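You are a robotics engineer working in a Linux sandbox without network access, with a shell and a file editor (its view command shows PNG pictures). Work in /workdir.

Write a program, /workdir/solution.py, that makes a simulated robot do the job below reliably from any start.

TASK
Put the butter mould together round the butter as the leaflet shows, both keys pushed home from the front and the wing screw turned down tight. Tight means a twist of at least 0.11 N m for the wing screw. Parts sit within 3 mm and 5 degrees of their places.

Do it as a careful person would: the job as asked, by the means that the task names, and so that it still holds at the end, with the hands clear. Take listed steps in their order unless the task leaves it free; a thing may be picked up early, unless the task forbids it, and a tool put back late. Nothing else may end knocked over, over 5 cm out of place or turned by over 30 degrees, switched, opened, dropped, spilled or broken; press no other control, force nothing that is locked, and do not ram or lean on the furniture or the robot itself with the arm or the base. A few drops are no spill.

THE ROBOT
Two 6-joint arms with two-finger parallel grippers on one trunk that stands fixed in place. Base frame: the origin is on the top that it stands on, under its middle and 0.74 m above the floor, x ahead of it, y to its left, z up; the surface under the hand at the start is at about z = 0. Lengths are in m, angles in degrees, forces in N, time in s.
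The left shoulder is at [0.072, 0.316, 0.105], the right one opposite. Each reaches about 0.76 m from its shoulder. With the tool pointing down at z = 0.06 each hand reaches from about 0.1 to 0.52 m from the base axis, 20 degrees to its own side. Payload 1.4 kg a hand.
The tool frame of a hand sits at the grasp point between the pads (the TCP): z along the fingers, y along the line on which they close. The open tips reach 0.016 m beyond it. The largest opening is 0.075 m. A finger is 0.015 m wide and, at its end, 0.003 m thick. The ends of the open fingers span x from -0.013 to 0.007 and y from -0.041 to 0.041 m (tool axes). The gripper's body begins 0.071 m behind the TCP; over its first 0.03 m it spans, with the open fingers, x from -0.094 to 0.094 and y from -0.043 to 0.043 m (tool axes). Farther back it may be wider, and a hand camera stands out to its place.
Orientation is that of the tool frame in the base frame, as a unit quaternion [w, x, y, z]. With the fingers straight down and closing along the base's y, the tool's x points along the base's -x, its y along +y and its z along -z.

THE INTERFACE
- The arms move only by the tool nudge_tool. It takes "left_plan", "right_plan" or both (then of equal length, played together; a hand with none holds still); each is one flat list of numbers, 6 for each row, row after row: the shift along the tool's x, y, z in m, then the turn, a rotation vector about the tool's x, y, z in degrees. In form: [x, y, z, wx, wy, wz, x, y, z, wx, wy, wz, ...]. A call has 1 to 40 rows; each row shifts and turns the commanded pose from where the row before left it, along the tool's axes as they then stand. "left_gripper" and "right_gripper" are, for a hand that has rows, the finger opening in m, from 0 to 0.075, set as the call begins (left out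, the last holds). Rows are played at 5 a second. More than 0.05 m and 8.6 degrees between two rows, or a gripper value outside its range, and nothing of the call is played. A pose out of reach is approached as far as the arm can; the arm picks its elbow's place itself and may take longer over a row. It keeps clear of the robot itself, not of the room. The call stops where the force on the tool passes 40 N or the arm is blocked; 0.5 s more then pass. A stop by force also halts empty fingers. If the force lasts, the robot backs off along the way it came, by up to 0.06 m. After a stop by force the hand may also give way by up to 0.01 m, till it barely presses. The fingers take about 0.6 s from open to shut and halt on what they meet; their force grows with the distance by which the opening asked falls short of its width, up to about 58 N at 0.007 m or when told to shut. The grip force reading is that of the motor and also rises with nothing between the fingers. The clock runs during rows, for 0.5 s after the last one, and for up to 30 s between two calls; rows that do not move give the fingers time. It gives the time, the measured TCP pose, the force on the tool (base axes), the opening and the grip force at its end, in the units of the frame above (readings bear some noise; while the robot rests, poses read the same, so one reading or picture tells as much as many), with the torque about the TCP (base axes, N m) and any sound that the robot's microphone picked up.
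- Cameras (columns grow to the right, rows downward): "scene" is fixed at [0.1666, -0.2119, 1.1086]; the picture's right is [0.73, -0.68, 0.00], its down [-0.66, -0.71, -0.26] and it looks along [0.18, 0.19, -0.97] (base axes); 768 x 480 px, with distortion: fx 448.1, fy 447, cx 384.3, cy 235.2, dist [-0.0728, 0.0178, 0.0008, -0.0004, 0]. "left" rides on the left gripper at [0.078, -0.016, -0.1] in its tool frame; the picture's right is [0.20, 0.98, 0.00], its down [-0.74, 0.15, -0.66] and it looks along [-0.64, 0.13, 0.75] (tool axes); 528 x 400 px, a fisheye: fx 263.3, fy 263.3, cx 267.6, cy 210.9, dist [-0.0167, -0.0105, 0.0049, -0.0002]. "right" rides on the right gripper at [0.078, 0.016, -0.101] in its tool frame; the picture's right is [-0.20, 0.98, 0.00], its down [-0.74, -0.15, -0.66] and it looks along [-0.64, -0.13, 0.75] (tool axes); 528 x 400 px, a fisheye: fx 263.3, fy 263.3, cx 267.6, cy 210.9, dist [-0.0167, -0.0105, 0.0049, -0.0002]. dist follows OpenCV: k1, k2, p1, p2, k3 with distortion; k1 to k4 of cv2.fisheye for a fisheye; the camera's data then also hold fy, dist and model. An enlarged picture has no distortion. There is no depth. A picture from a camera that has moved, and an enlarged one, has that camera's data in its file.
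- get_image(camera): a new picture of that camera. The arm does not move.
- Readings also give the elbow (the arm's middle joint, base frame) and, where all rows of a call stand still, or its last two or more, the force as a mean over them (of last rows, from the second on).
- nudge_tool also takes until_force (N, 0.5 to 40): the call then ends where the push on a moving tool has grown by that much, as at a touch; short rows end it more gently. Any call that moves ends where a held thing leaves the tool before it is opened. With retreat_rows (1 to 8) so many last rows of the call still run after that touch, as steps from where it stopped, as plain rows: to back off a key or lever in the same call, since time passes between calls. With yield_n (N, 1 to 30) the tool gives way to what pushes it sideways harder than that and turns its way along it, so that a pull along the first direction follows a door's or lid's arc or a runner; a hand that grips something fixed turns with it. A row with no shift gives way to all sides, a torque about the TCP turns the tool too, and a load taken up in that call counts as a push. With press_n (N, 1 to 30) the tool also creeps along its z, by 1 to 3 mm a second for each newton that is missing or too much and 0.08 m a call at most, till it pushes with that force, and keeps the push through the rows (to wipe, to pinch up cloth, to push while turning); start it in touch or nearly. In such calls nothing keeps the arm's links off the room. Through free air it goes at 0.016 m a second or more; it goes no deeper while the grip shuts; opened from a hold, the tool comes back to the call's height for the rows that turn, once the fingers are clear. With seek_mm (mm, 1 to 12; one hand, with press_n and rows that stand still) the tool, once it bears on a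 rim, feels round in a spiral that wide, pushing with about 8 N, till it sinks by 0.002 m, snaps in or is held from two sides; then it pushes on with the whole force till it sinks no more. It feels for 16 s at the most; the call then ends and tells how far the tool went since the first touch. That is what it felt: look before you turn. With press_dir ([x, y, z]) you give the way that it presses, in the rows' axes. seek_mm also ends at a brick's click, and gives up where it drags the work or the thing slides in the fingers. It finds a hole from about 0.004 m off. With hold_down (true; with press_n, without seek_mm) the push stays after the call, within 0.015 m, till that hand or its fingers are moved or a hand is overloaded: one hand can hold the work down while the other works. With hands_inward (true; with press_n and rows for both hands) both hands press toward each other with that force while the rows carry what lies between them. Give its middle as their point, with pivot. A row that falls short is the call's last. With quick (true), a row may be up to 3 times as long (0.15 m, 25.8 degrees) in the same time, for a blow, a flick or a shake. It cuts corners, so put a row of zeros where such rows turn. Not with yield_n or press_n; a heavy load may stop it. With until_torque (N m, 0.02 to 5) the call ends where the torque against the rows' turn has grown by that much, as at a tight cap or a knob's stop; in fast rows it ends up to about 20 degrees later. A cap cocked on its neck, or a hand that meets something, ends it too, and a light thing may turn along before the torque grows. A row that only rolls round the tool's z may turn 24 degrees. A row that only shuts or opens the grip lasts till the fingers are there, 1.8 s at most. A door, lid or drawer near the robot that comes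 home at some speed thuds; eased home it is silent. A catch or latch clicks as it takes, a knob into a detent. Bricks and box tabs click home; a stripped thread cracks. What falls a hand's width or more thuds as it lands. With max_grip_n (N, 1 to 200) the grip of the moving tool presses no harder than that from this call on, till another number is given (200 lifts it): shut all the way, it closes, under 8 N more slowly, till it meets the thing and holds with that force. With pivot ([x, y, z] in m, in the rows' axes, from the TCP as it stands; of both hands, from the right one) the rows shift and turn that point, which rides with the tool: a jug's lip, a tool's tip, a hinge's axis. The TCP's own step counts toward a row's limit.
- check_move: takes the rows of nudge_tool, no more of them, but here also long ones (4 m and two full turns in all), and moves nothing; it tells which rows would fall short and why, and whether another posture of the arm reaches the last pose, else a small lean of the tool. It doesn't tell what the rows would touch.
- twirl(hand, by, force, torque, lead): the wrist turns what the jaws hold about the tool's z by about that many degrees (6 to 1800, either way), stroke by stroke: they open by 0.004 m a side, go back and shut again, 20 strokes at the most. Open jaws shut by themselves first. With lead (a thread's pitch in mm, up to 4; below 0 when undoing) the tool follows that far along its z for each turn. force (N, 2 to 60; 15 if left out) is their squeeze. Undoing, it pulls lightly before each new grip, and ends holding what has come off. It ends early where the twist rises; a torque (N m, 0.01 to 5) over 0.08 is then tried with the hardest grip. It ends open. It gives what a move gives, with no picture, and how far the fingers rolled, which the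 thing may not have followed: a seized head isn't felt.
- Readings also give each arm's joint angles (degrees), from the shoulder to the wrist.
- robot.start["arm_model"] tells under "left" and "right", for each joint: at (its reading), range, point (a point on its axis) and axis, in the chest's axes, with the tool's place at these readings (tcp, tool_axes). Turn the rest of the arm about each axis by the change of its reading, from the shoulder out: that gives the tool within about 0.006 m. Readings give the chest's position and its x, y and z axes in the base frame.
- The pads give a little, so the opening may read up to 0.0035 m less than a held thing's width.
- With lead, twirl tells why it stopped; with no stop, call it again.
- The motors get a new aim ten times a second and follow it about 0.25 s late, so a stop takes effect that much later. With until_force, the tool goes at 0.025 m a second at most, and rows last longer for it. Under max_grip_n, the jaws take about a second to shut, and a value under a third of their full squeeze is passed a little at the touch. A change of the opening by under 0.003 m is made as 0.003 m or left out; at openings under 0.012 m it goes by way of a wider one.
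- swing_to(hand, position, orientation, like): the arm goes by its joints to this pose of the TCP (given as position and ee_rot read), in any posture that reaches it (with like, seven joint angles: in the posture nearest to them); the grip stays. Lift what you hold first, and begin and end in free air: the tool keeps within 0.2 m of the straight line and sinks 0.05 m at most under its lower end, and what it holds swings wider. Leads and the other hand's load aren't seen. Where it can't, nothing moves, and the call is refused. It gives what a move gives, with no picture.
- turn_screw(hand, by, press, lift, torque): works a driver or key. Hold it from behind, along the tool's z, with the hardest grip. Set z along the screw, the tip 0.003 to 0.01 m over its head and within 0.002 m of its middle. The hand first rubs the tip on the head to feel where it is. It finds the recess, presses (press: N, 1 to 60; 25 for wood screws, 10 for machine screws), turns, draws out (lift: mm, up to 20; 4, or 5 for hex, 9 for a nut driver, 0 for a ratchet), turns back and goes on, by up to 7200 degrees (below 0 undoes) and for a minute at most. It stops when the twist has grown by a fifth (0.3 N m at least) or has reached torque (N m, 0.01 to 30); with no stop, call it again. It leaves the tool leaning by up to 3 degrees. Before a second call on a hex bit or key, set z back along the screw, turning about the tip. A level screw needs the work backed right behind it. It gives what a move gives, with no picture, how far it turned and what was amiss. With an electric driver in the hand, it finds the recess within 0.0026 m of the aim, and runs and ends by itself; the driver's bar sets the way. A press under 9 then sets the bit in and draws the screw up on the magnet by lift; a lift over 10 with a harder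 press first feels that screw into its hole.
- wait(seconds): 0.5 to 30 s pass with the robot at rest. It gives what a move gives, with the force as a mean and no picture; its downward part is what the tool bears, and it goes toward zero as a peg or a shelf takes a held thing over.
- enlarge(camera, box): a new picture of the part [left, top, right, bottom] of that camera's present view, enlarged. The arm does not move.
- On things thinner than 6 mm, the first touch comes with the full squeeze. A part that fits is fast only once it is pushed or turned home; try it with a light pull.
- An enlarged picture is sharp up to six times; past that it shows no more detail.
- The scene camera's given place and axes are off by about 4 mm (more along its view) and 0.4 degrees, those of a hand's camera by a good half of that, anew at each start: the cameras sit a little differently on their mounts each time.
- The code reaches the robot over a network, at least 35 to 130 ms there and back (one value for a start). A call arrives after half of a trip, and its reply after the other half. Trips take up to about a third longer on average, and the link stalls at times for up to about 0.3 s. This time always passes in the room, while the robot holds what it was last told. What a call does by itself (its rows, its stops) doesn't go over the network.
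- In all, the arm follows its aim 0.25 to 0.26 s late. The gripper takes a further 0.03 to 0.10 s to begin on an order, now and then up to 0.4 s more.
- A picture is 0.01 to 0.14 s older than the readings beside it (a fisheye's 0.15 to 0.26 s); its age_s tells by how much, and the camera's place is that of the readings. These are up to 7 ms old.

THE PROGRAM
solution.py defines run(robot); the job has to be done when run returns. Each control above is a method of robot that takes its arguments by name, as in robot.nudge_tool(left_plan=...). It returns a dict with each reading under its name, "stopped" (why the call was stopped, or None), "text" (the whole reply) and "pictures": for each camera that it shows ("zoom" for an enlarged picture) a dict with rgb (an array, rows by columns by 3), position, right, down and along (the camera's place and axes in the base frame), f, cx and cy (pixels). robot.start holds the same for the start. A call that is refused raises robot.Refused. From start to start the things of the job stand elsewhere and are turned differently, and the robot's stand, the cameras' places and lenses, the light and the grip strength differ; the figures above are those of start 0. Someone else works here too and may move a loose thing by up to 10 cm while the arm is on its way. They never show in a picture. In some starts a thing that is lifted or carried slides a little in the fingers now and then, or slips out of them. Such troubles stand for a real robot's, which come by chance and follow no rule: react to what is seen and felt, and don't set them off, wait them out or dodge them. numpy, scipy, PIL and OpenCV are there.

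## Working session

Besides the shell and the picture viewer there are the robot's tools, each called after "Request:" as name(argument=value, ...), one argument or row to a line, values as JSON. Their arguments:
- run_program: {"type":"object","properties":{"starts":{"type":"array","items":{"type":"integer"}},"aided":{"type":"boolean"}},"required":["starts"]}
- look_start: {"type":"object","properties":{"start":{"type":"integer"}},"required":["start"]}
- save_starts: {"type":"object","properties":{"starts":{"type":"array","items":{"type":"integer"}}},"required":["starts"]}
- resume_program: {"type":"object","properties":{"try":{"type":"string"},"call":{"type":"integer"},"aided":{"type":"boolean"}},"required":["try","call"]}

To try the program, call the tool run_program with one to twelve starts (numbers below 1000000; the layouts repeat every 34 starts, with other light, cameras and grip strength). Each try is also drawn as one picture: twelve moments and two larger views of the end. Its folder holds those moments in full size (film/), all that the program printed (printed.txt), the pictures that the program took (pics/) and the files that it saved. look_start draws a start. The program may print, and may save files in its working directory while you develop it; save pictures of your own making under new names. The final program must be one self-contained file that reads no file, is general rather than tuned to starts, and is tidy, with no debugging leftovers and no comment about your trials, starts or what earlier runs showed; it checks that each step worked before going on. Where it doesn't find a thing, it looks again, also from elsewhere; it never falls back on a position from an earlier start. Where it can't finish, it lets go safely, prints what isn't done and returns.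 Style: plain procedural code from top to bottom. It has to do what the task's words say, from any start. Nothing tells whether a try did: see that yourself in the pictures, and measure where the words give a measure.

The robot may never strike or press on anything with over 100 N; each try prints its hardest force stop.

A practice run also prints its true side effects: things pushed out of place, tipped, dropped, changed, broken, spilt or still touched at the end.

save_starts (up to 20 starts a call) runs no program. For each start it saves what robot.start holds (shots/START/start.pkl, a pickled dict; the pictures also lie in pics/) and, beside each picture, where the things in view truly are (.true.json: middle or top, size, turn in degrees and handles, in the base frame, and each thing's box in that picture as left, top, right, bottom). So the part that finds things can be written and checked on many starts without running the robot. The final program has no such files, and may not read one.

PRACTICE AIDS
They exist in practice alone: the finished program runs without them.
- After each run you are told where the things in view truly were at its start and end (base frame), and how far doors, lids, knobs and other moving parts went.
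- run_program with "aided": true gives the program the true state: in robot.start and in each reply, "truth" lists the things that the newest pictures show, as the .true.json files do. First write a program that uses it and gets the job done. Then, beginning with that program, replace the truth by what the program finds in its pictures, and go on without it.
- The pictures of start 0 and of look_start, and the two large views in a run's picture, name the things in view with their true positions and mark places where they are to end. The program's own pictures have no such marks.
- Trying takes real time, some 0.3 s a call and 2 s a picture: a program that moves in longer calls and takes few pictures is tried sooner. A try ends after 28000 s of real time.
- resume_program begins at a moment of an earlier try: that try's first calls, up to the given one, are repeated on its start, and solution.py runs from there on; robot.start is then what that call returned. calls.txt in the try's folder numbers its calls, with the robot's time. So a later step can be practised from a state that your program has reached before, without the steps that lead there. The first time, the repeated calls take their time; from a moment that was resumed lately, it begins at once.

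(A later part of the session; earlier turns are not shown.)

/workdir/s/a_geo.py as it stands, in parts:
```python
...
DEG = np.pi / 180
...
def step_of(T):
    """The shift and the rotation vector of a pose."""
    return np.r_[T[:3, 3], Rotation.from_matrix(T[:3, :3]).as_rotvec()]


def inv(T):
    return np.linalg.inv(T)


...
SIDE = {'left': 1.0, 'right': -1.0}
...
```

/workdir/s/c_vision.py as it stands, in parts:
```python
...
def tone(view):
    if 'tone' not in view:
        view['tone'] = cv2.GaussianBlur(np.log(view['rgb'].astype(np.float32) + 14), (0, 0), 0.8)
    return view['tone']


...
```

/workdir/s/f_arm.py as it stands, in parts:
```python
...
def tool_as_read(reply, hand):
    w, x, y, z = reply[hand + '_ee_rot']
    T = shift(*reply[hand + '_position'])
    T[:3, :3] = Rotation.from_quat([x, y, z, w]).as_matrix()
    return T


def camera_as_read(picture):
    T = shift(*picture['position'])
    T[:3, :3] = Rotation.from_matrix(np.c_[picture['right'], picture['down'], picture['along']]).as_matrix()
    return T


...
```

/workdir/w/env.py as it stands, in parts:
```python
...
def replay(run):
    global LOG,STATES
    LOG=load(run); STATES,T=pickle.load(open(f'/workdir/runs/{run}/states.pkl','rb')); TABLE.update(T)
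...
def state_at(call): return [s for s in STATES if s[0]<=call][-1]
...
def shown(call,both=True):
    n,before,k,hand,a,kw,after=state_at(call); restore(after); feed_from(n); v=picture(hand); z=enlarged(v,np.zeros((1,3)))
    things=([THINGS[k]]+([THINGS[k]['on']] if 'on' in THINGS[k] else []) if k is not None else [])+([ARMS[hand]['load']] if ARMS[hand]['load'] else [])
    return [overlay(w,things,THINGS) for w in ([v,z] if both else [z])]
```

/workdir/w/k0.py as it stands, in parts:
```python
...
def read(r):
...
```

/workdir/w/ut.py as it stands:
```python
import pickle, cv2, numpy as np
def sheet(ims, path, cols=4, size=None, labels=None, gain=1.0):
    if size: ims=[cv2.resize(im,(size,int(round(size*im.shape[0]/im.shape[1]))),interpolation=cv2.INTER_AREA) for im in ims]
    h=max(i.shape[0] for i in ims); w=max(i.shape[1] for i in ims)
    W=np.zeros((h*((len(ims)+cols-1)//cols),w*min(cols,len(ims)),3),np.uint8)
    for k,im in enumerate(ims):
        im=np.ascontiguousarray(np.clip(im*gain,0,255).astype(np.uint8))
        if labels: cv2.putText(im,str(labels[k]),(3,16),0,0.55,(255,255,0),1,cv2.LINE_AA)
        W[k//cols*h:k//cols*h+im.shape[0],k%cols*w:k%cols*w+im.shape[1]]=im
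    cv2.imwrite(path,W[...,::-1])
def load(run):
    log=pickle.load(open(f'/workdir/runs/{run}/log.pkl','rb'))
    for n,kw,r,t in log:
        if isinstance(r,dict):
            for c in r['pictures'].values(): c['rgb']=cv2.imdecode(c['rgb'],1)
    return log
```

```bash
cd /workdir; cat s/j_moves.py s/y_run.py s/z_log.py w/env.py w/show.py
```

```text
# ---------------------------------------------------------------- picking up and putting down

def check_sight(thing, least=0.55):
    if thing['match'] < least or thing['edges'] < 12:
        thing['lost'] = True
        raise Trouble(f"the {thing['kind']} is not where it was")


def shut(hand, width, force):
    """Shuts the fingers on something this wide."""
    for _ in range(4):
        before = ARMS[hand]['gap']
        set_fingers(hand, 0, force)
        if ARMS[hand]['gap'] < width + 0.001 or before - ARMS[hand]['gap'] < 0.0005:
            break
    if not width - 0.005 < ARMS[hand]['gap'] < width + 0.005:
        raise Trouble(f"the {hand} fingers shut to {ARMS[hand]['gap'] / MM:.0f} mm on a thing of {width / MM:.0f} mm")


def approach(hand, thing, grip, opening, above, loose=0.0):
    """Brings the open fingers round a thing, looking at it on the way down."""
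    park(OTHER[hand])
    travel(hand, upright_enough(hand, shift(z=above + 0.05) @ thing['pose'] @ grip), UP, opening)
    look(hand, thing, True, loose)
    check_sight(thing)
    for _ in range(4):
        q = upright_enough(hand, shift(z=above) @ thing['pose'] @ grip)
        arrive(hand, q, UP)
        look(hand, thing, False, loose / 3)
        check_sight(thing)
        if norm((tool(hand) - thing['pose'] @ grip)[:3, 3] - above * UP) < 1.3 * MM:
            break
    slide(hand, thing['pose'] @ grip, 0.03)


def pick(hand, part, grip):
    arm, kind = ARMS[hand], PARTS[part['kind']]
    top = apply(part['pose'], SHAPES[part['kind']]['corners'])[:, 2].max()
    approach(hand, part, grip, kind['opening'], top - (part['pose'] @ grip)[2, 3] + 0.023, 1.5 * ('on' in part or part['kind'] == 'butter'))
    shut(hand, kind['width'], kind['force'])
    rise = 0.075 if 'on' in part else 0.04
    part.pop('on', None)
    arm.update(load=part, held=turn('x', np.arcsin(grip[2, 1])) @ inv(grip))
    part['match'] = 1.0
    move_by(hand, 0.02 * UP, 0.03)
    move_by(hand, rise * UP, 0.08)
    look(hand)
    check_sight(part, 0.45)


def load_to(hand, pose):
    """The pose of the tool that puts its load at this pose."""
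    return pose @ inv(ARMS[hand]['held'])


def let_go(hand, rise=0.06):
    arm = ARMS[hand]
    part = arm['load']
    part['pose'] = tool(hand) @ arm['held']
    arm['load'] = None
    set_fingers(hand, PARTS[part['kind']]['width'] + 0.008)
    move_by(hand, 0.02 * UP, 0.03)
    move_by(hand, (rise - 0.02) * UP, 0.08)


def set_down(hand, pose):
    """Sets the load down at a free spot."""
    part = ARMS[hand]['load']
    under = [thing for thing in standing() if distance(WALLS[thing['kind']] @ inv(thing['pose']), pose[:3, 3] - 2 * MM * UP) < 0]
    travel(hand, upright_enough(hand, load_to(hand, shift(z=0.035) @ pose)), UP)
    if under:
        root = group_of(under[0])[0]
        relative = inv(root['pose']) @ pose
        look(hand, root, True)
        pose = root['pose'] @ relative
    else:
        look(hand)
    arrive(hand, upright_enough(hand, load_to(hand, shift(z=0.012) @ pose)), UP)
    slide(hand, load_to(hand, shift(z=-0.002 if under else -0.004) @ pose), 0.015)
    let_go(hand)
    part['pose'] = pose


def relay(part, onward, keep_out=()):
    hand, grip, pose = choose_relay(part, onward, keep_out)
    pick(hand, part, grip)
    set_down(hand, pose)


# ---------------------------------------------------------------- putting a part in its place

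def align(hand, guide, place, away, tolerance):
    """Moves the load till the pictures show it at this place, given in the guide's frame; the way in counts less."""
    part = ARMS[hand]['load']
    for _ in range(6):
        arrive(hand, upright_enough(hand, load_to(hand, guide['pose'] @ place)), guide['pose'][:3, :3] @ away)
        look(hand, guide)
        check_sight(guide, 0.45)
        check_sight(part, 0.4)
        miss = misplacement(part['kind'], part['pose'], guide['pose'] @ place) @ place[:3, :3].T
        if norm(miss * (1 - 0.7 * np.abs(away))).max() < tolerance:
            return


def feed(hand, guide, place, start, end):
    """Slides the load from one shift off its place to the other, a little at a time; False if it is held up."""
    way = guide['pose'][:3, :3] @ unit(end - start)
    for offset in np.linspace(start, end, int(norm(end - start) / 0.009) + 2)[1:]:
        slide(hand, load_to(hand, guide['pose'] @ shift(*offset) @ place), 0.012)
        if (forward(hand, ARMS[hand]['aim']) - tool(hand))[:3, 3] @ way > 0.004:
            return False
    return True


def insert(hand, guide, place, task):
    """Puts the load in its place, given in the guide's frame; where it catches, draws back and aims anew."""
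    part, rng = ARMS[hand]['load'], np.random.default_rng(0)
    hover, near = task['hover'], task['near']
    end = unit(near) * task['let_go']
    travel(hand, upright_enough(hand, load_to(hand, guide['pose'] @ shift(*hover) @ place)), UP)
    look(hand, guide, True)
    check_sight(guide, 0.45)
    align(hand, guide, shift(*hover) @ place, UP, 3 * MM)
    slide(hand, load_to(hand, guide['pose'] @ shift(*near + (hover - near) * (0.4, 0.4, 0.15)) @ place))
    for attempt in range(6):
        aside = np.cross(unit(near), rng.normal(size=3)) * 0.3 * MM * attempt
        align(hand, guide, shift(*near + aside) @ place, unit(np.sign(np.round(hover, 4))), 0.6 * MM)
        went = feed(hand, guide, place, near + aside, end + aside)
        look(hand, guide)
        left = misplacement(part['kind'], part['pose'], guide['pose'] @ place) @ place[:3, :3].T @ unit(near)
        if left.max() < max(task['let_go'], 0) + 0.0025:
            return
        slide(hand, load_to(hand, guide['pose'] @ shift(*near) @ place), 0.03)
    raise Trouble(f"the {task['name']} does not go in")


def seated(hand, part, base, places):
    """Whether a picture shows the part in its place."""
    look(hand, part, False, 2.0)
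    miss = min(norm(misplacement(part['kind'], part['pose'], base['pose'] @ place)).max() for place in places)
    return part['match'] > 0.45 and miss < 0.003


def fit_part(part, base, task):
    """Fetches the part, by way of free spots if need be, and puts it in its place."""
    for _ in range(4):
        onward = onward_merits(part, base, task)
        choice = choose_grip(part, onward)
        if choice:
            break
        relay(part, onward)
    else:
        raise Trouble(f"no grip takes the {task['name']} to its place")
    hand, grip = choice
    pick(hand, part, grip)
    place = task['places'][placing_merits(hand, part, base, task, inv(ARMS[hand]['held'])[None]).argmax()]
    insert(hand, base, place, task)
    let_go(hand)
    part.update(on=base, pose=base['pose'] @ place)
    if not seated(hand, part, base, task['places']):
        raise Trouble(f"the {task['name']} does not sit in its place")


# ---------------------------------------------------------------- sliding the base to where the hands can work on it

def level(pose):
    return flat(pose[0, 3], pose[1, 3], yaw_of(pose))


def drag(hand, base, grip, way):
    """Takes the base by a post and slides it through these poses."""
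    arm = ARMS[hand]
    start = base['pose']
    approach(hand, base, grip, 0.075, 0.085)
    shut(hand, 0.0317 if abs(grip[1, 1]) > 0.5 else 0.0239, 200)
    held = inv(tool(hand)) @ base['pose']
    q = upright_enough(hand, shift(z=0.001) @ np.array(way) @ grip)
    q[1:-1] = (q[:-2] + 2 * q[1:-1] + q[2:]) / 4
    play(hand, paced(hand, [arm['aim'], *q[1:]], 0.06))
    for _ in range(2):
        arm['sag'] = np.clip(arm['sag'] + 0.8 * (arm['aim'] - arm['q']), -8 * DEG, 8 * DEG)
        play(hand, [arm['aim']] * 2)
    arm.update(sag=np.zeros(6), pull=np.zeros(6))
    play(hand, [arm['q']] * 2)
    base['pose'] = level(tool(hand) @ held)
    set_fingers(hand, 0.075)
    move_by(hand, 0.1 * UP, 0.08)
    look(hand, base, True)
    check_sight(base)


def arrange_base(base):
    for _ in range(10):
        way = plan_base(base)
        if not way:
            return
        part = in_the_way(base, way)
        if part:
            relay(part, np.ones((2, len(PARTS[part['kind']]['grips']))), [dict(kind='base', pose=pose) for pose, _ in way])
        else:
            first = way[0][1]
            count = next((k for k, (_, grip) in enumerate(way) if grip != first), len(way))
            drag(list(SIDE)[first // 8], base, POST_GRIPS[first % 8], [pose for pose, _ in way[:count]])


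def run(robot):
    begin(robot)
    survey()
    base = of_kind('base')[0]
    arrange_base(base)
    for task in STEPS[:-1]:
        part = [thing for thing in of_kind(task['kind']) if thing.get('on') is not base][0]
        fit_part(part, base, task)
        print('done:', task['name'])


# dev only: records every call for offline replay, traces the main functions
import pickle as _pickle, time as _time, traceback as _tb, copy as _copy, os as _os
_trace = open('trace.txt', 'w')
_L = {}
def _say(*a):
    print(f"{len(_L['r'].log) - 1:4d}", *a, file=_trace, flush=True)
def _fmt(P): return f"({P[0,3]*1e3:.1f},{P[1,3]*1e3:.1f},{P[2,3]*1e3:.1f},{yaw_of(P)/DEG:.1f})"
def _state():
    return _copy.deepcopy((ARMS, THINGS))
class _Logged:
    def __init__(self, robot):
        self._robot, self.start, self.Refused, self.log = robot, robot.start, robot.Refused, [('start', {}, self._pack(robot.start), 0)]
        self.t0 = _time.time()
    def _pack(self, r):
        r = dict(r)
        r['pictures'] = {k: dict(v, rgb=cv2.imencode('.jpg', v['rgb'], [1, 97])[1]) for k, v in (r.get('pictures') or {}).items()}
        return r
    def __getattr__(self, name):
        def call(**kw):
            try:
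                r = getattr(self._robot, name)(**kw)
            except self.Refused as e:
                self.log.append((name, kw, str(e), _time.time() - self.t0)); _say('REFUSED', name, e); raise
            self.log.append((name, kw, self._pack(r), _time.time() - self.t0))
            if r.get('stopped'): _say('STOPPED', r['stopped'])
            if r.get('sound') or r.get('sounds'): _say('SOUND', r.get('sound') or r.get('sounds'))
            return r
        return call
_states = []
def _wrap(name, before=None, after=None):
    f = globals()[name]
    def g(*a, **k):
        if before: before(*a, **k)
        try:
            r = f(*a, **k)
        except Trouble as e:
            if not getattr(e, 'told', 0): _say('TROUBLE', name, e); e.told = 1
            raise
        if after: after(r, *a, **k)
        return r
    globals()[name] = g
def _look_before(hand, subject=None, *a, **k):
    _L['before'] = (len(_L['r'].log), _state(), [t is subject for t in THINGS].index(True) if subject else None, hand, a, k); _L['tool'] = inv(tool(hand)) @ subject['pose'] if subject else None
def _look_after(views, hand, subject=None, *a, **k):
    _states.append(_L['before'] + (_state(),))
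    arm = ARMS[hand]; o = f"  look {hand[0]}"
    if subject:
        d = (inv(tool(hand)) @ subject['pose'] @ inv(_L['tool']))
        at = apply(_L['tool'], SHAPES[subject['kind']]['body'].mean(0))
        o += f" {subject['kind']} m{subject['match']:.2f}/{subject['edges']} shift {np.round((apply(d, at) - at) / MM, 1)}"
    if arm['load']:
        o += f" | load m{arm['load']['match']:.2f}/{arm['load']['edges']}"
        if 'goal' in _L and subject:
            d = step_of(inv(subject['pose'] @ _L['goal']) @ arm['load']['pose']); o += f" off {np.round(d[:3] / MM, 1)} {np.round(d[3:] / DEG, 1)}"
        else: d = step_of(_L['grip'] @ arm['held']); o += f" slip {np.round(d[:3] / MM, 1)} {np.round(d[3:] / DEG, 1)}"
    elif subject and 'on' in subject and subject['on']['kind'] == 'base':
        o += ' at ' + _fmt(inv(subject['on']['pose']) @ subject['pose'])
    _say(o)
def _pick(hand, part, grip):
    _L['grip'] = grip; _L.pop('goal', None)
    _say('pick', hand, part['kind'], _fmt(part['pose']), 'grip', np.round(grip[:3, 3] / MM), 'tilt', round(np.arcsin(grip[2, 0]) / DEG), 'lean', round(np.arcsin(grip[2, 1]) / DEG))
_wrap('look', _look_before, _look_after)
_wrap('pick', _pick)
_wrap('survey', None, lambda r: _say('survey', *[t['kind'] + _fmt(t['pose']) + f"{t.get('match', 0):.2f}" for t in THINGS], ARMS['left']['usual'] / DEG, ARMS['right']['usual'] / DEG))
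_wrap('drag', lambda hand, base, grip, way: _say('drag', hand, _fmt(way[0]), '->', _fmt(way[-1])), lambda r, hand, base, *a: _say('  base at', _fmt(base['pose'])))
_wrap('set_down', lambda hand, pose: _say('set_down', _fmt(pose)))
_wrap('insert', lambda hand, guide, place, task: (_L.update(goal=place), _say('insert', task['name'])))
_wrap('feed', None, lambda r, hand, *a: _say('  feed', r, np.round((forward(hand, ARMS[hand]['aim']) - tool(hand))[:3, 3] / MM, 1)))
_wrap('shut', None, lambda r, hand, *a: _say('  gap', round(ARMS[hand]['gap'] / MM, 1)))
_wrap('route'); _wrap('play'); _wrap('fit_part', lambda part, base, task: _say('STEP', task['name']))
_run = run
def run(robot):
    np.set_printoptions(precision=2, suppress=True, linewidth=200)
    r = _L['r'] = _Logged(robot)
    try:
        _run(r)
    finally:
        _pickle.dump(r.log, open('log.pkl', 'wb')); _pickle.dump((_states, TABLE), open('states.pkl', 'wb'))
        print('calls', len(r.log), 'real s', round(_time.time() - r.t0), 'cpu', round(_time.process_time()))
import time,sys,glob
for f in sorted(glob.glob('/workdir/s/[a-x]_*.py'))+['/workdir/w/ut.py','/workdir/w/dv.py']: exec(compile(open(f).read(),f,'exec'))
np.set_printoptions(precision=2, suppress=True, linewidth=200)
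def err(t,tr):
    k={'full rack':'rack'}.get(t['kind'],t['kind'])
    c=[u for u in tr if u['kind']==k]
    if not c: return '?'
    at=middle_of(t) if k!='leaflet' else t['pose'][:3,3]
    u=min(c,key=lambda u:norm(at[:2]-u['centre'][:2])); d=norm(at[:2]-u['centre'][:2])*1e3
    a=wrap(yaw_of(t['pose'])-yaw_of(u['pose']))/DEG
    if k not in('key','rack','leaflet','base'): a=(a+90)%180-90
    return ('!!' if d>25 or abs(a)>10 else '')+f"{d:.0f}/{a:.0f}/{t.get('match',0):.2f}/{t.get('colour',0):.1f}"
class Rep:
    Refused=KeyError
    def __init__(s,log): s.log=log; s.start=log[0][2]
def survey_views(run):
    log=load(run); R=Rep(log); THINGS.clear()
    for a in ARMS.values(): a['offset']=np.zeros(6)
    begin(R); V=[]
    for n,kw,r,t in log[1:]:
        if n=='nudge_tool' and isinstance(r,dict): take_readings(r)
        elif n=='get_image' and kw['camera']!='scene': R.get_image=lambda camera:r; V.append(picture(kw['camera']))
        if len(V)==8: break
    return V
def replay(run):
    global LOG,STATES
    LOG=load(run); STATES,T=pickle.load(open(f'/workdir/runs/{run}/states.pkl','rb')); TABLE.update(T)
def restore(st):
    A,T=copy.deepcopy(st); THINGS[:]=T
    for h in SIDE: ARMS[h].clear(); ARMS[h].update(A[h])
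import copy
def state_at(call): return [s for s in STATES if s[0]<=call][-1]
def feed_from(n):
    R=Rep(LOG); ROBOT['robot']=R; R.get_image=lambda camera:copy.deepcopy(LOG[n][2]); R.enlarge=lambda **k:copy.deepcopy(LOG[n+1][2])
def relook(call):
    n,before,k,hand,a,kw,after=state_at(call); restore(before); feed_from(n); subject=THINGS[k] if k is not None else None
    return look(hand,subject,*a,**kw),subject,hand
def shown(call,both=True):
    n,before,k,hand,a,kw,after=state_at(call); restore(after); feed_from(n); v=picture(hand); z=enlarged(v,np.zeros((1,3)))
    things=([THINGS[k]]+([THINGS[k]['on']] if 'on' in THINGS[k] else []) if k is not None else [])+([ARMS[hand]['load']] if ARMS[hand]['load'] else [])
    return [overlay(w,things,THINGS) for w in ([v,z] if both else [z])]
exec(open('/workdir/w/env.py').read())
replay(sys.argv[1]); both=sys.argv[2]=='b'; ims=[]; lab=[]
for c in sys.argv[3:]: x=shown(int(c),both); ims+=x; lab+=[c]*len(x)
sheet(ims,'/workdir/w/a.png',min(len(ims),3 if len(ims) in(3,5,6,9) else 2 if len(ims)<5 else 4),None if len(ims)<7 else 396,lab)
```

```bash
cd /workdir; cat w/ut.py w/dv.py; ls runs w; cat runs/011_start17/trace.txt | cut -c1-220 | head -70; nproc
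```

```text
import pickle, cv2, numpy as np
def sheet(ims, path, cols=4, size=None, labels=None, gain=1.0):
    if size: ims=[cv2.resize(im,(size,int(round(size*im.shape[0]/im.shape[1]))),interpolation=cv2.INTER_AREA) for im in ims]
    h=max(i.shape[0] for i in ims); w=max(i.shape[1] for i in ims)
    W=np.zeros((h*((len(ims)+cols-1)//cols),w*min(cols,len(ims)),3),np.uint8)
    for k,im in enumerate(ims):
        im=np.ascontiguousarray(np.clip(im*gain,0,255).astype(np.uint8))
        if labels: cv2.putText(im,str(labels[k]),(3,16),0,0.55,(255,255,0),1,cv2.LINE_AA)
        W[k//cols*h:k//cols*h+im.shape[0],k%cols*w:k%cols*w+im.shape[1]]=im
    cv2.imwrite(path,W[...,::-1])
def load(run):
    log=pickle.load(open(f'/workdir/runs/{run}/log.pkl','rb'))
    for n,kw,r,t in log:
        if isinstance(r,dict):
            for c in r['pictures'].values(): c['rgb']=cv2.imdecode(c['rgb'],1)
    return log
# dev drawing helpers
def overlay(view, things, scene=None, scale=1, gain=1.2):
    im = cv2.resize(np.clip(view['rgb'] * gain, 0, 255).astype(np.uint8), None, fx=scale, fy=scale, interpolation=cv2.INTER_CUBIC)
    for t in things:
        o = outline(view, t, things if scene is None else scene, 3)
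        for p in (o['uv'] + 0.5) * scale - 0.5:
            cv2.circle(im, (int(p[0] * 16), int(p[1] * 16)), 9, (0, 255, 0), -1, cv2.LINE_AA, 4)
    return im
PAL = np.array([(0, 0, 255), (255, 150, 0), (200, 0, 0), (255, 255, 0), (255, 255, 255), (0, 0, 0)])
def classes(view): return np.uint8(np.tensordot(np.array(list(colours(view).values())), PAL, (0, 0)))
import json
NAMES = {'mould base': 'base', 'pattern block': 'pattern', 'block of butter': 'butter', 'pressing block': 'press', 'long side': 'side', 'end board': 'end', 'wooden key': 'key', 'bridge bar': 'bar', 'wing screw': 'screw', 'drying block': 'rack', 'butter slab': 'slab', 'leaflet': 'leaflet'}
def truth(i):
    T = {}
    for c in ('scene', 'left', 'right'):
        for t in json.load(open(f'/workdir/shots/{i % 34}/pics/000_{c}.true.json'))['things']:
            T[(t['name'], tuple(t['centre']))] = dict(kind=NAMES[t['name']], pose=shift(z=t['foot_top_z'][0]) @ flat(*t['centre'][:2], t['yaw'] * DEG), tilt=t['tilt'], centre=t['centre'])
    return list(T.values())
runs:
001_start0
004_start0
005_start0
006_start0
007_start0
008_start0
009_start0
009_start10
009_start23
009_start4
010_start18
010_start22
011_start13
011_start17

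w:
a.png
b.png
bundle.pkl
bundle.py
bundle2.pkl
dims.py
dv.py
e1.py
e2.py
e3.py
e4.py
e5.py
env.py
init005.pkl
k0.py
kin0.py
lay.py
o1
o2
show.py
t.py
t1.py
t10.py
t11.py
t12.py
t13.py
t2.py
t3.py
t4.py
t5.py
t6.py
t7.py
t8.py
t9.py
ut.py
v0.py
v1.py
z2.png
z3.png
z4.png
z5.png
  20 survey leaflet(642.0,0.0,0.0,-95.0)0.00 base(378.3,193.1,0.0,87.2)0.84 rack(351.1,479.2,0.0,-84.5)0.81 bar(155.6,245.7,0.0,-87.6)0.91 butter(385.7,-42.1,5.0,44.6)0.79 pattern(180.5,50.8,0.0,115.3)0.89 press(482.9,-2
  20 drag left (378.3,193.1,0.0,87.2) -> (338.3,213.1,0.0,97.2)
  24   look l base m0.80/1035 shift [ 0.7  4.9 -2.3]
  27   look l base m0.78/1107 shift [ 0.1  2.1 -0.8]
  30   look l base m0.78/1111 shift [ 0.4  2.7 -0.4]
  33   look l base m0.78/1099 shift [ 0.1  1.7 -0.7]
  36   look l base m0.78/1109 shift [ 0.   1.4 -0.6]
  38   gap 31.7
  46   look l base m0.77/1064 shift [-0.4  2.  -0.2]
  46   base at (344.3,216.9,0.0,98.8)
  46 STEP pattern block
  46 pick left pattern (180.5,50.8,0.0,115.3) grip [35.  0. 20.] tilt 15 lean 0
  49   look l pattern m0.91/316 shift [ 4.2 -0.9 -2.6]
  52   look l pattern m0.91/338 shift [-0.7 -0.4 -0.3]
  54   gap 51.1
  58   look l | load m0.84/298 slip [-1.8 -1.8  0.1] [ 0.3  0.5 -0.6]
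  58 insert pattern block
  61   look l base m0.76/595 shift [-0.1 -2.5 -1.2] | load m0.86/297 off [ 0.9 -1.5 26.1] [ 0.  -0.6 -0.1]
  64   look l base m0.80/515 shift [-1.1 -0.1 -0.6] | load m0.87/299 off [ 1.2 -0.9 31.2] [ 0.2 -0.3  0.3]
  68   look l base m0.75/533 shift [-1.  -0.3 -1.2] | load m0.84/297 off [1.3 0.6 9.4] [-0.1 -0.6 -0.1]
  71   look l base m0.77/609 shift [-0.9 -0.1 -0.3] | load m0.86/300 off [ 0.4 -0.6  9.3] [0.4 0.4 0. ]
  74   look l base m0.75/510 shift [-0.7 -0.2 -0.8] | load m0.84/300 off [ 0.8 -0.3 11. ] [ 0.4 -0.3  0. ]
  77   look l base m0.73/557 shift [-0.9 -0.  -0.7] | load m0.84/296 off [ 1.1 -0.2  9.6] [-0.2 -0.2  0. ]
  80   look l base m0.74/539 shift [-0.6  0.2 -0.6] | load m0.85/296 off [0.6 0.2 9.3] [ 0.2 -0.1 -0.1]
  83   look l base m0.77/606 shift [-0.7 -0.2 -0.4] | load m0.84/301 off [ 0.6 -0.6 11. ] [ 0.3  0.3 -0. ]
  85   feed True [ 0.4  0.7 -1.9]
  87   look l base m0.74/499 shift [-1.1 -0.3 -0.6] | load m0.84/256 off [0.5 0.5 0.1] [ 0.3 -0.1 -0.2]
  92   look l pattern m0.82/269 shift [-0.8  0.1 -0.8] at (0.0,0.2,31.2,-0.0)
  92 STEP butter
  92 pick left butter (385.7,-42.1,5.0,44.6) grip [-13.   0.  31.] tilt 0 lean 0
  95   look l butter m0.70/304 shift [ 2.5  3.8 -5. ]
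  98   look l butter m0.75/289 shift [ 0.3 -0.1  0.4]
 101   look l butter m0.76/290 shift [ 0.3  0.3 -0.2]
 104   look l butter m0.78/293 shift [ 0.3  0.2 -0.6]
 107   look l butter m0.78/296 shift [ 0.2  0.8 -0.6]
 109   gap 47.9
 113   look l | load m0.69/310 slip [ 3.1  3.  -3.9] [ 0.5 -1.9  0.1]
 113 insert butter
 116   look l base m0.84/621 shift [-2.1 -1.6 -1.2] | load m0.65/315 off [-0.8  0.9 18.9] [-0.3  0.8  0.5]
 119   look l base m0.84/589 shift [-1.2 -0.2 -0.7] | load m0.68/307 off [-1.5  0.4 24.5] [0.1 0.2 0.3]
 123   look l base m0.83/596 shift [-1.1 -0.5 -0.7] | load m0.67/310 off [-0.4  0.1  2.2] [-0.1  0.2 -0.2]
 126   look l base m0.84/594 shift [-1.1 -0.2 -0.7] | load m0.65/312 off [-1.4  0.3  3.4] [ 0.   0.3 -0.3]
 129   look l base m0.84/586 shift [-1.  -0.2 -0.7] | load m0.67/311 off [-1.1  0.6  3.5] [-0.4 -0.1  0. ]
 132   look l base m0.83/602 shift [-0.9 -0.  -0.6] | load m0.66/312 off [-0.9  0.6  3.5] [ 0.1  0.5 -0.1]
 135   look l base m0.84/587 shift [-0.9 -0.  -0.3] | load m0.66/310 off [-1.   0.3  3.4] [-0.2  0.1 -0.1]
 138   look l base m0.83/604 shift [-0.9 -0.4 -0.7] | load m0.67/310 off [-0.6  0.1  3.4] [-0.4 -0.2  0.1]
 139   feed True [ 0.4 -0.1  0.9]
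 141   look l base m0.81/585 shift [-0.8  0.2 -0.6] | load m0.69/250 off [ 0.4 -0.8 -2.8] [-0.6 -3.  -0.2]
 146   look l butter m0.85/271 shift [ 1.9 -1.5 -1. ] at (2.2,1.4,43.9,179.7)
 146 TROUBLE fit_part the butter does not sit in its place
2
```

```bash
cd /workdir; cat > w/t.py <<'E'
exec(open('/workdir/w/env.py').read())
M={h:[] for h in SIDE}
for i in range(24):
    s=pickle.load(open(f'shots/{i}/start.pkl','rb'))
    for h in SIDE: M[h].append(step_of(inv(tool_as_read(s,h))@camera_as_read(s['pictures'][h])))
for h in SIDE:
    m=np.array(M[h])*np.r_[[1e3]*3,[1/DEG]*3]; print(h,m.mean(0),m.std(0))
log=load('011_start17')
for n,kw,r,t in log[22:26]: print(n,[k for k in r if k!='pictures'][:30])
print(log[38][2]['text'])
E
python3 w/t.py; python3 w/show.py 011_start17 z 107 138 141 146
```

```text
left [  78.33  -16.32 -100.86  -34.38  -27.98   74.7 ] [0.41 0.45 0.15 0.09 0.08 0.07]
right [ 78.22  16.19 -99.84 -29.51 -36.24  96.8 ] [0.39 0.26 0.26 0.1  0.07 0.06]
nudge_tool ['stopped', 'text', 't', 'left_position', 'left_ee_rot', 'left_wrist_force', 'left_wrist_torque', 'left_finger_gap', 'left_gripper_force', 'left_joint angles', 'left_elbow', 'right_position', 'right_ee_rot', 'right_wrist_force', 'right_wrist_torque', 'right_finger_gap', 'right_gripper_force', 'right_joint angles', 'right_elbow', "left joints allow a turn about the tool's z of", 'chest position', 'chest axes']
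get_image ['stopped', 'text', 'taken']
enlarge ['stopped', 'text', '1.50 times; it has an f, cx and cy of its own']
nudge_tool ['stopped', 'text', 't', 'left_position', 'left_ee_rot', 'left_wrist_force', 'left_wrist_torque', 'left_finger_gap', 'left_gripper_force', 'left_joint angles', 'left_elbow', 'right_position', 'right_ee_rot', 'right_wrist_force', 'right_wrist_torque', 'right_finger_gap', 'right_gripper_force', 'right_joint angles', 'right_elbow', "left joints allow a turn about the tool's z of", 'chest position', 'chest axes']
t: 70.7
left_position: [0.3995, 0.2896, 0.0987]
left_ee_rot: [0.03, -0.7, 0.713, -0.012]
left_wrist_force: [-1.4, 2.1, 0.7]
left_mean force: [-1.31, 1.06, 1.2]
left_wrist_torque: [-0.3, -0.53, -0.04]
left_finger_gap: 0.0317
left_gripper_force: 58.3
left_joint angles: [-5.1, 12.2, 0.0, 97.0, 67.3, 91.1, 83.8]
left_elbow: [0.1352, 0.307, 0.363]
right_position: [0.2381, -0.3803, 0.247]
right_ee_rot: [0.283, 0.217, 0.933, -0.053]
right_wrist_force: [1.7, 0.4, 1.7]
right_mean force: [0.94, 0.21, 2.13]
right_wrist_torque: [0.08, 0.06, 0.01]
right_finger_gap: 0.0749
right_gripper_force: 0.1
right_joint angles: [-25.4, -29.9, 0.0, 100.5, 75.9, 89.0, 1.1]
right_elbow: [-0.041, -0.2521, 0.3342]
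left joints allow a turn about the tool's z of: [210.0, -30.0]
chest position: [-0.0002, 0.0, 0.105]
chest axes: [[1.0, 0.0, 0.0], [0.0, 1.0, 0.0], [0.0, 0.0, 1.0]]
```

View /workdir/w/a.png

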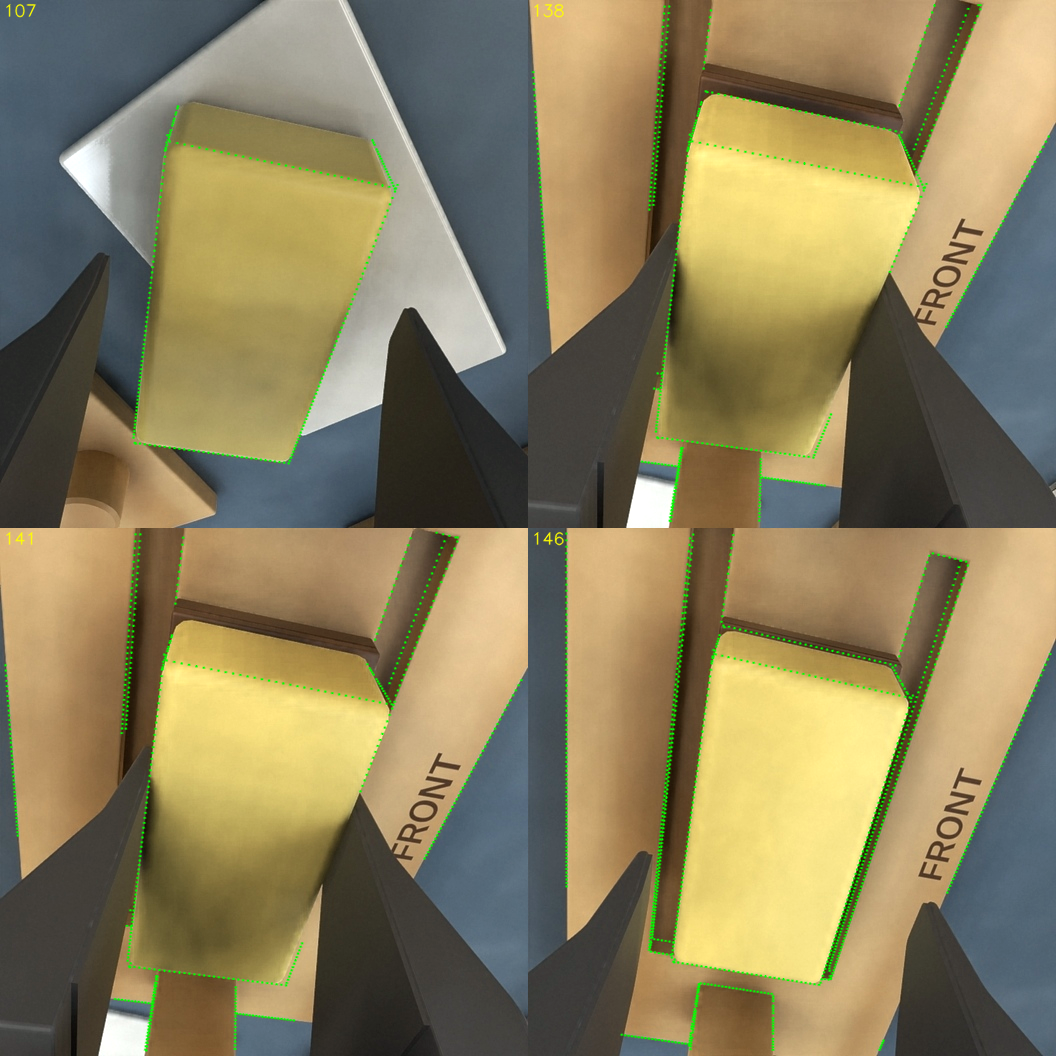

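```bash
cd /workdir; cat > w/t.py <<'E'
exec(open('/workdir/w/env.py').read())
replay('011_start17'); ims=[]
for c in (113,138):
    ims+=shown(c,False)
    z=LOG[state_at(c)[0]+1][2]['pictures']['zoom']; r,g,b=cv2.split(tone(dict(z))); y=(g-b)-(r-g)
    ims.append(np.uint8(np.clip(np.dstack([y]*3)*400+60,0,255)))
sheet(ims,'w/a.png',2,440)
E
python3 w/t.py
```

```text
(no output)
```

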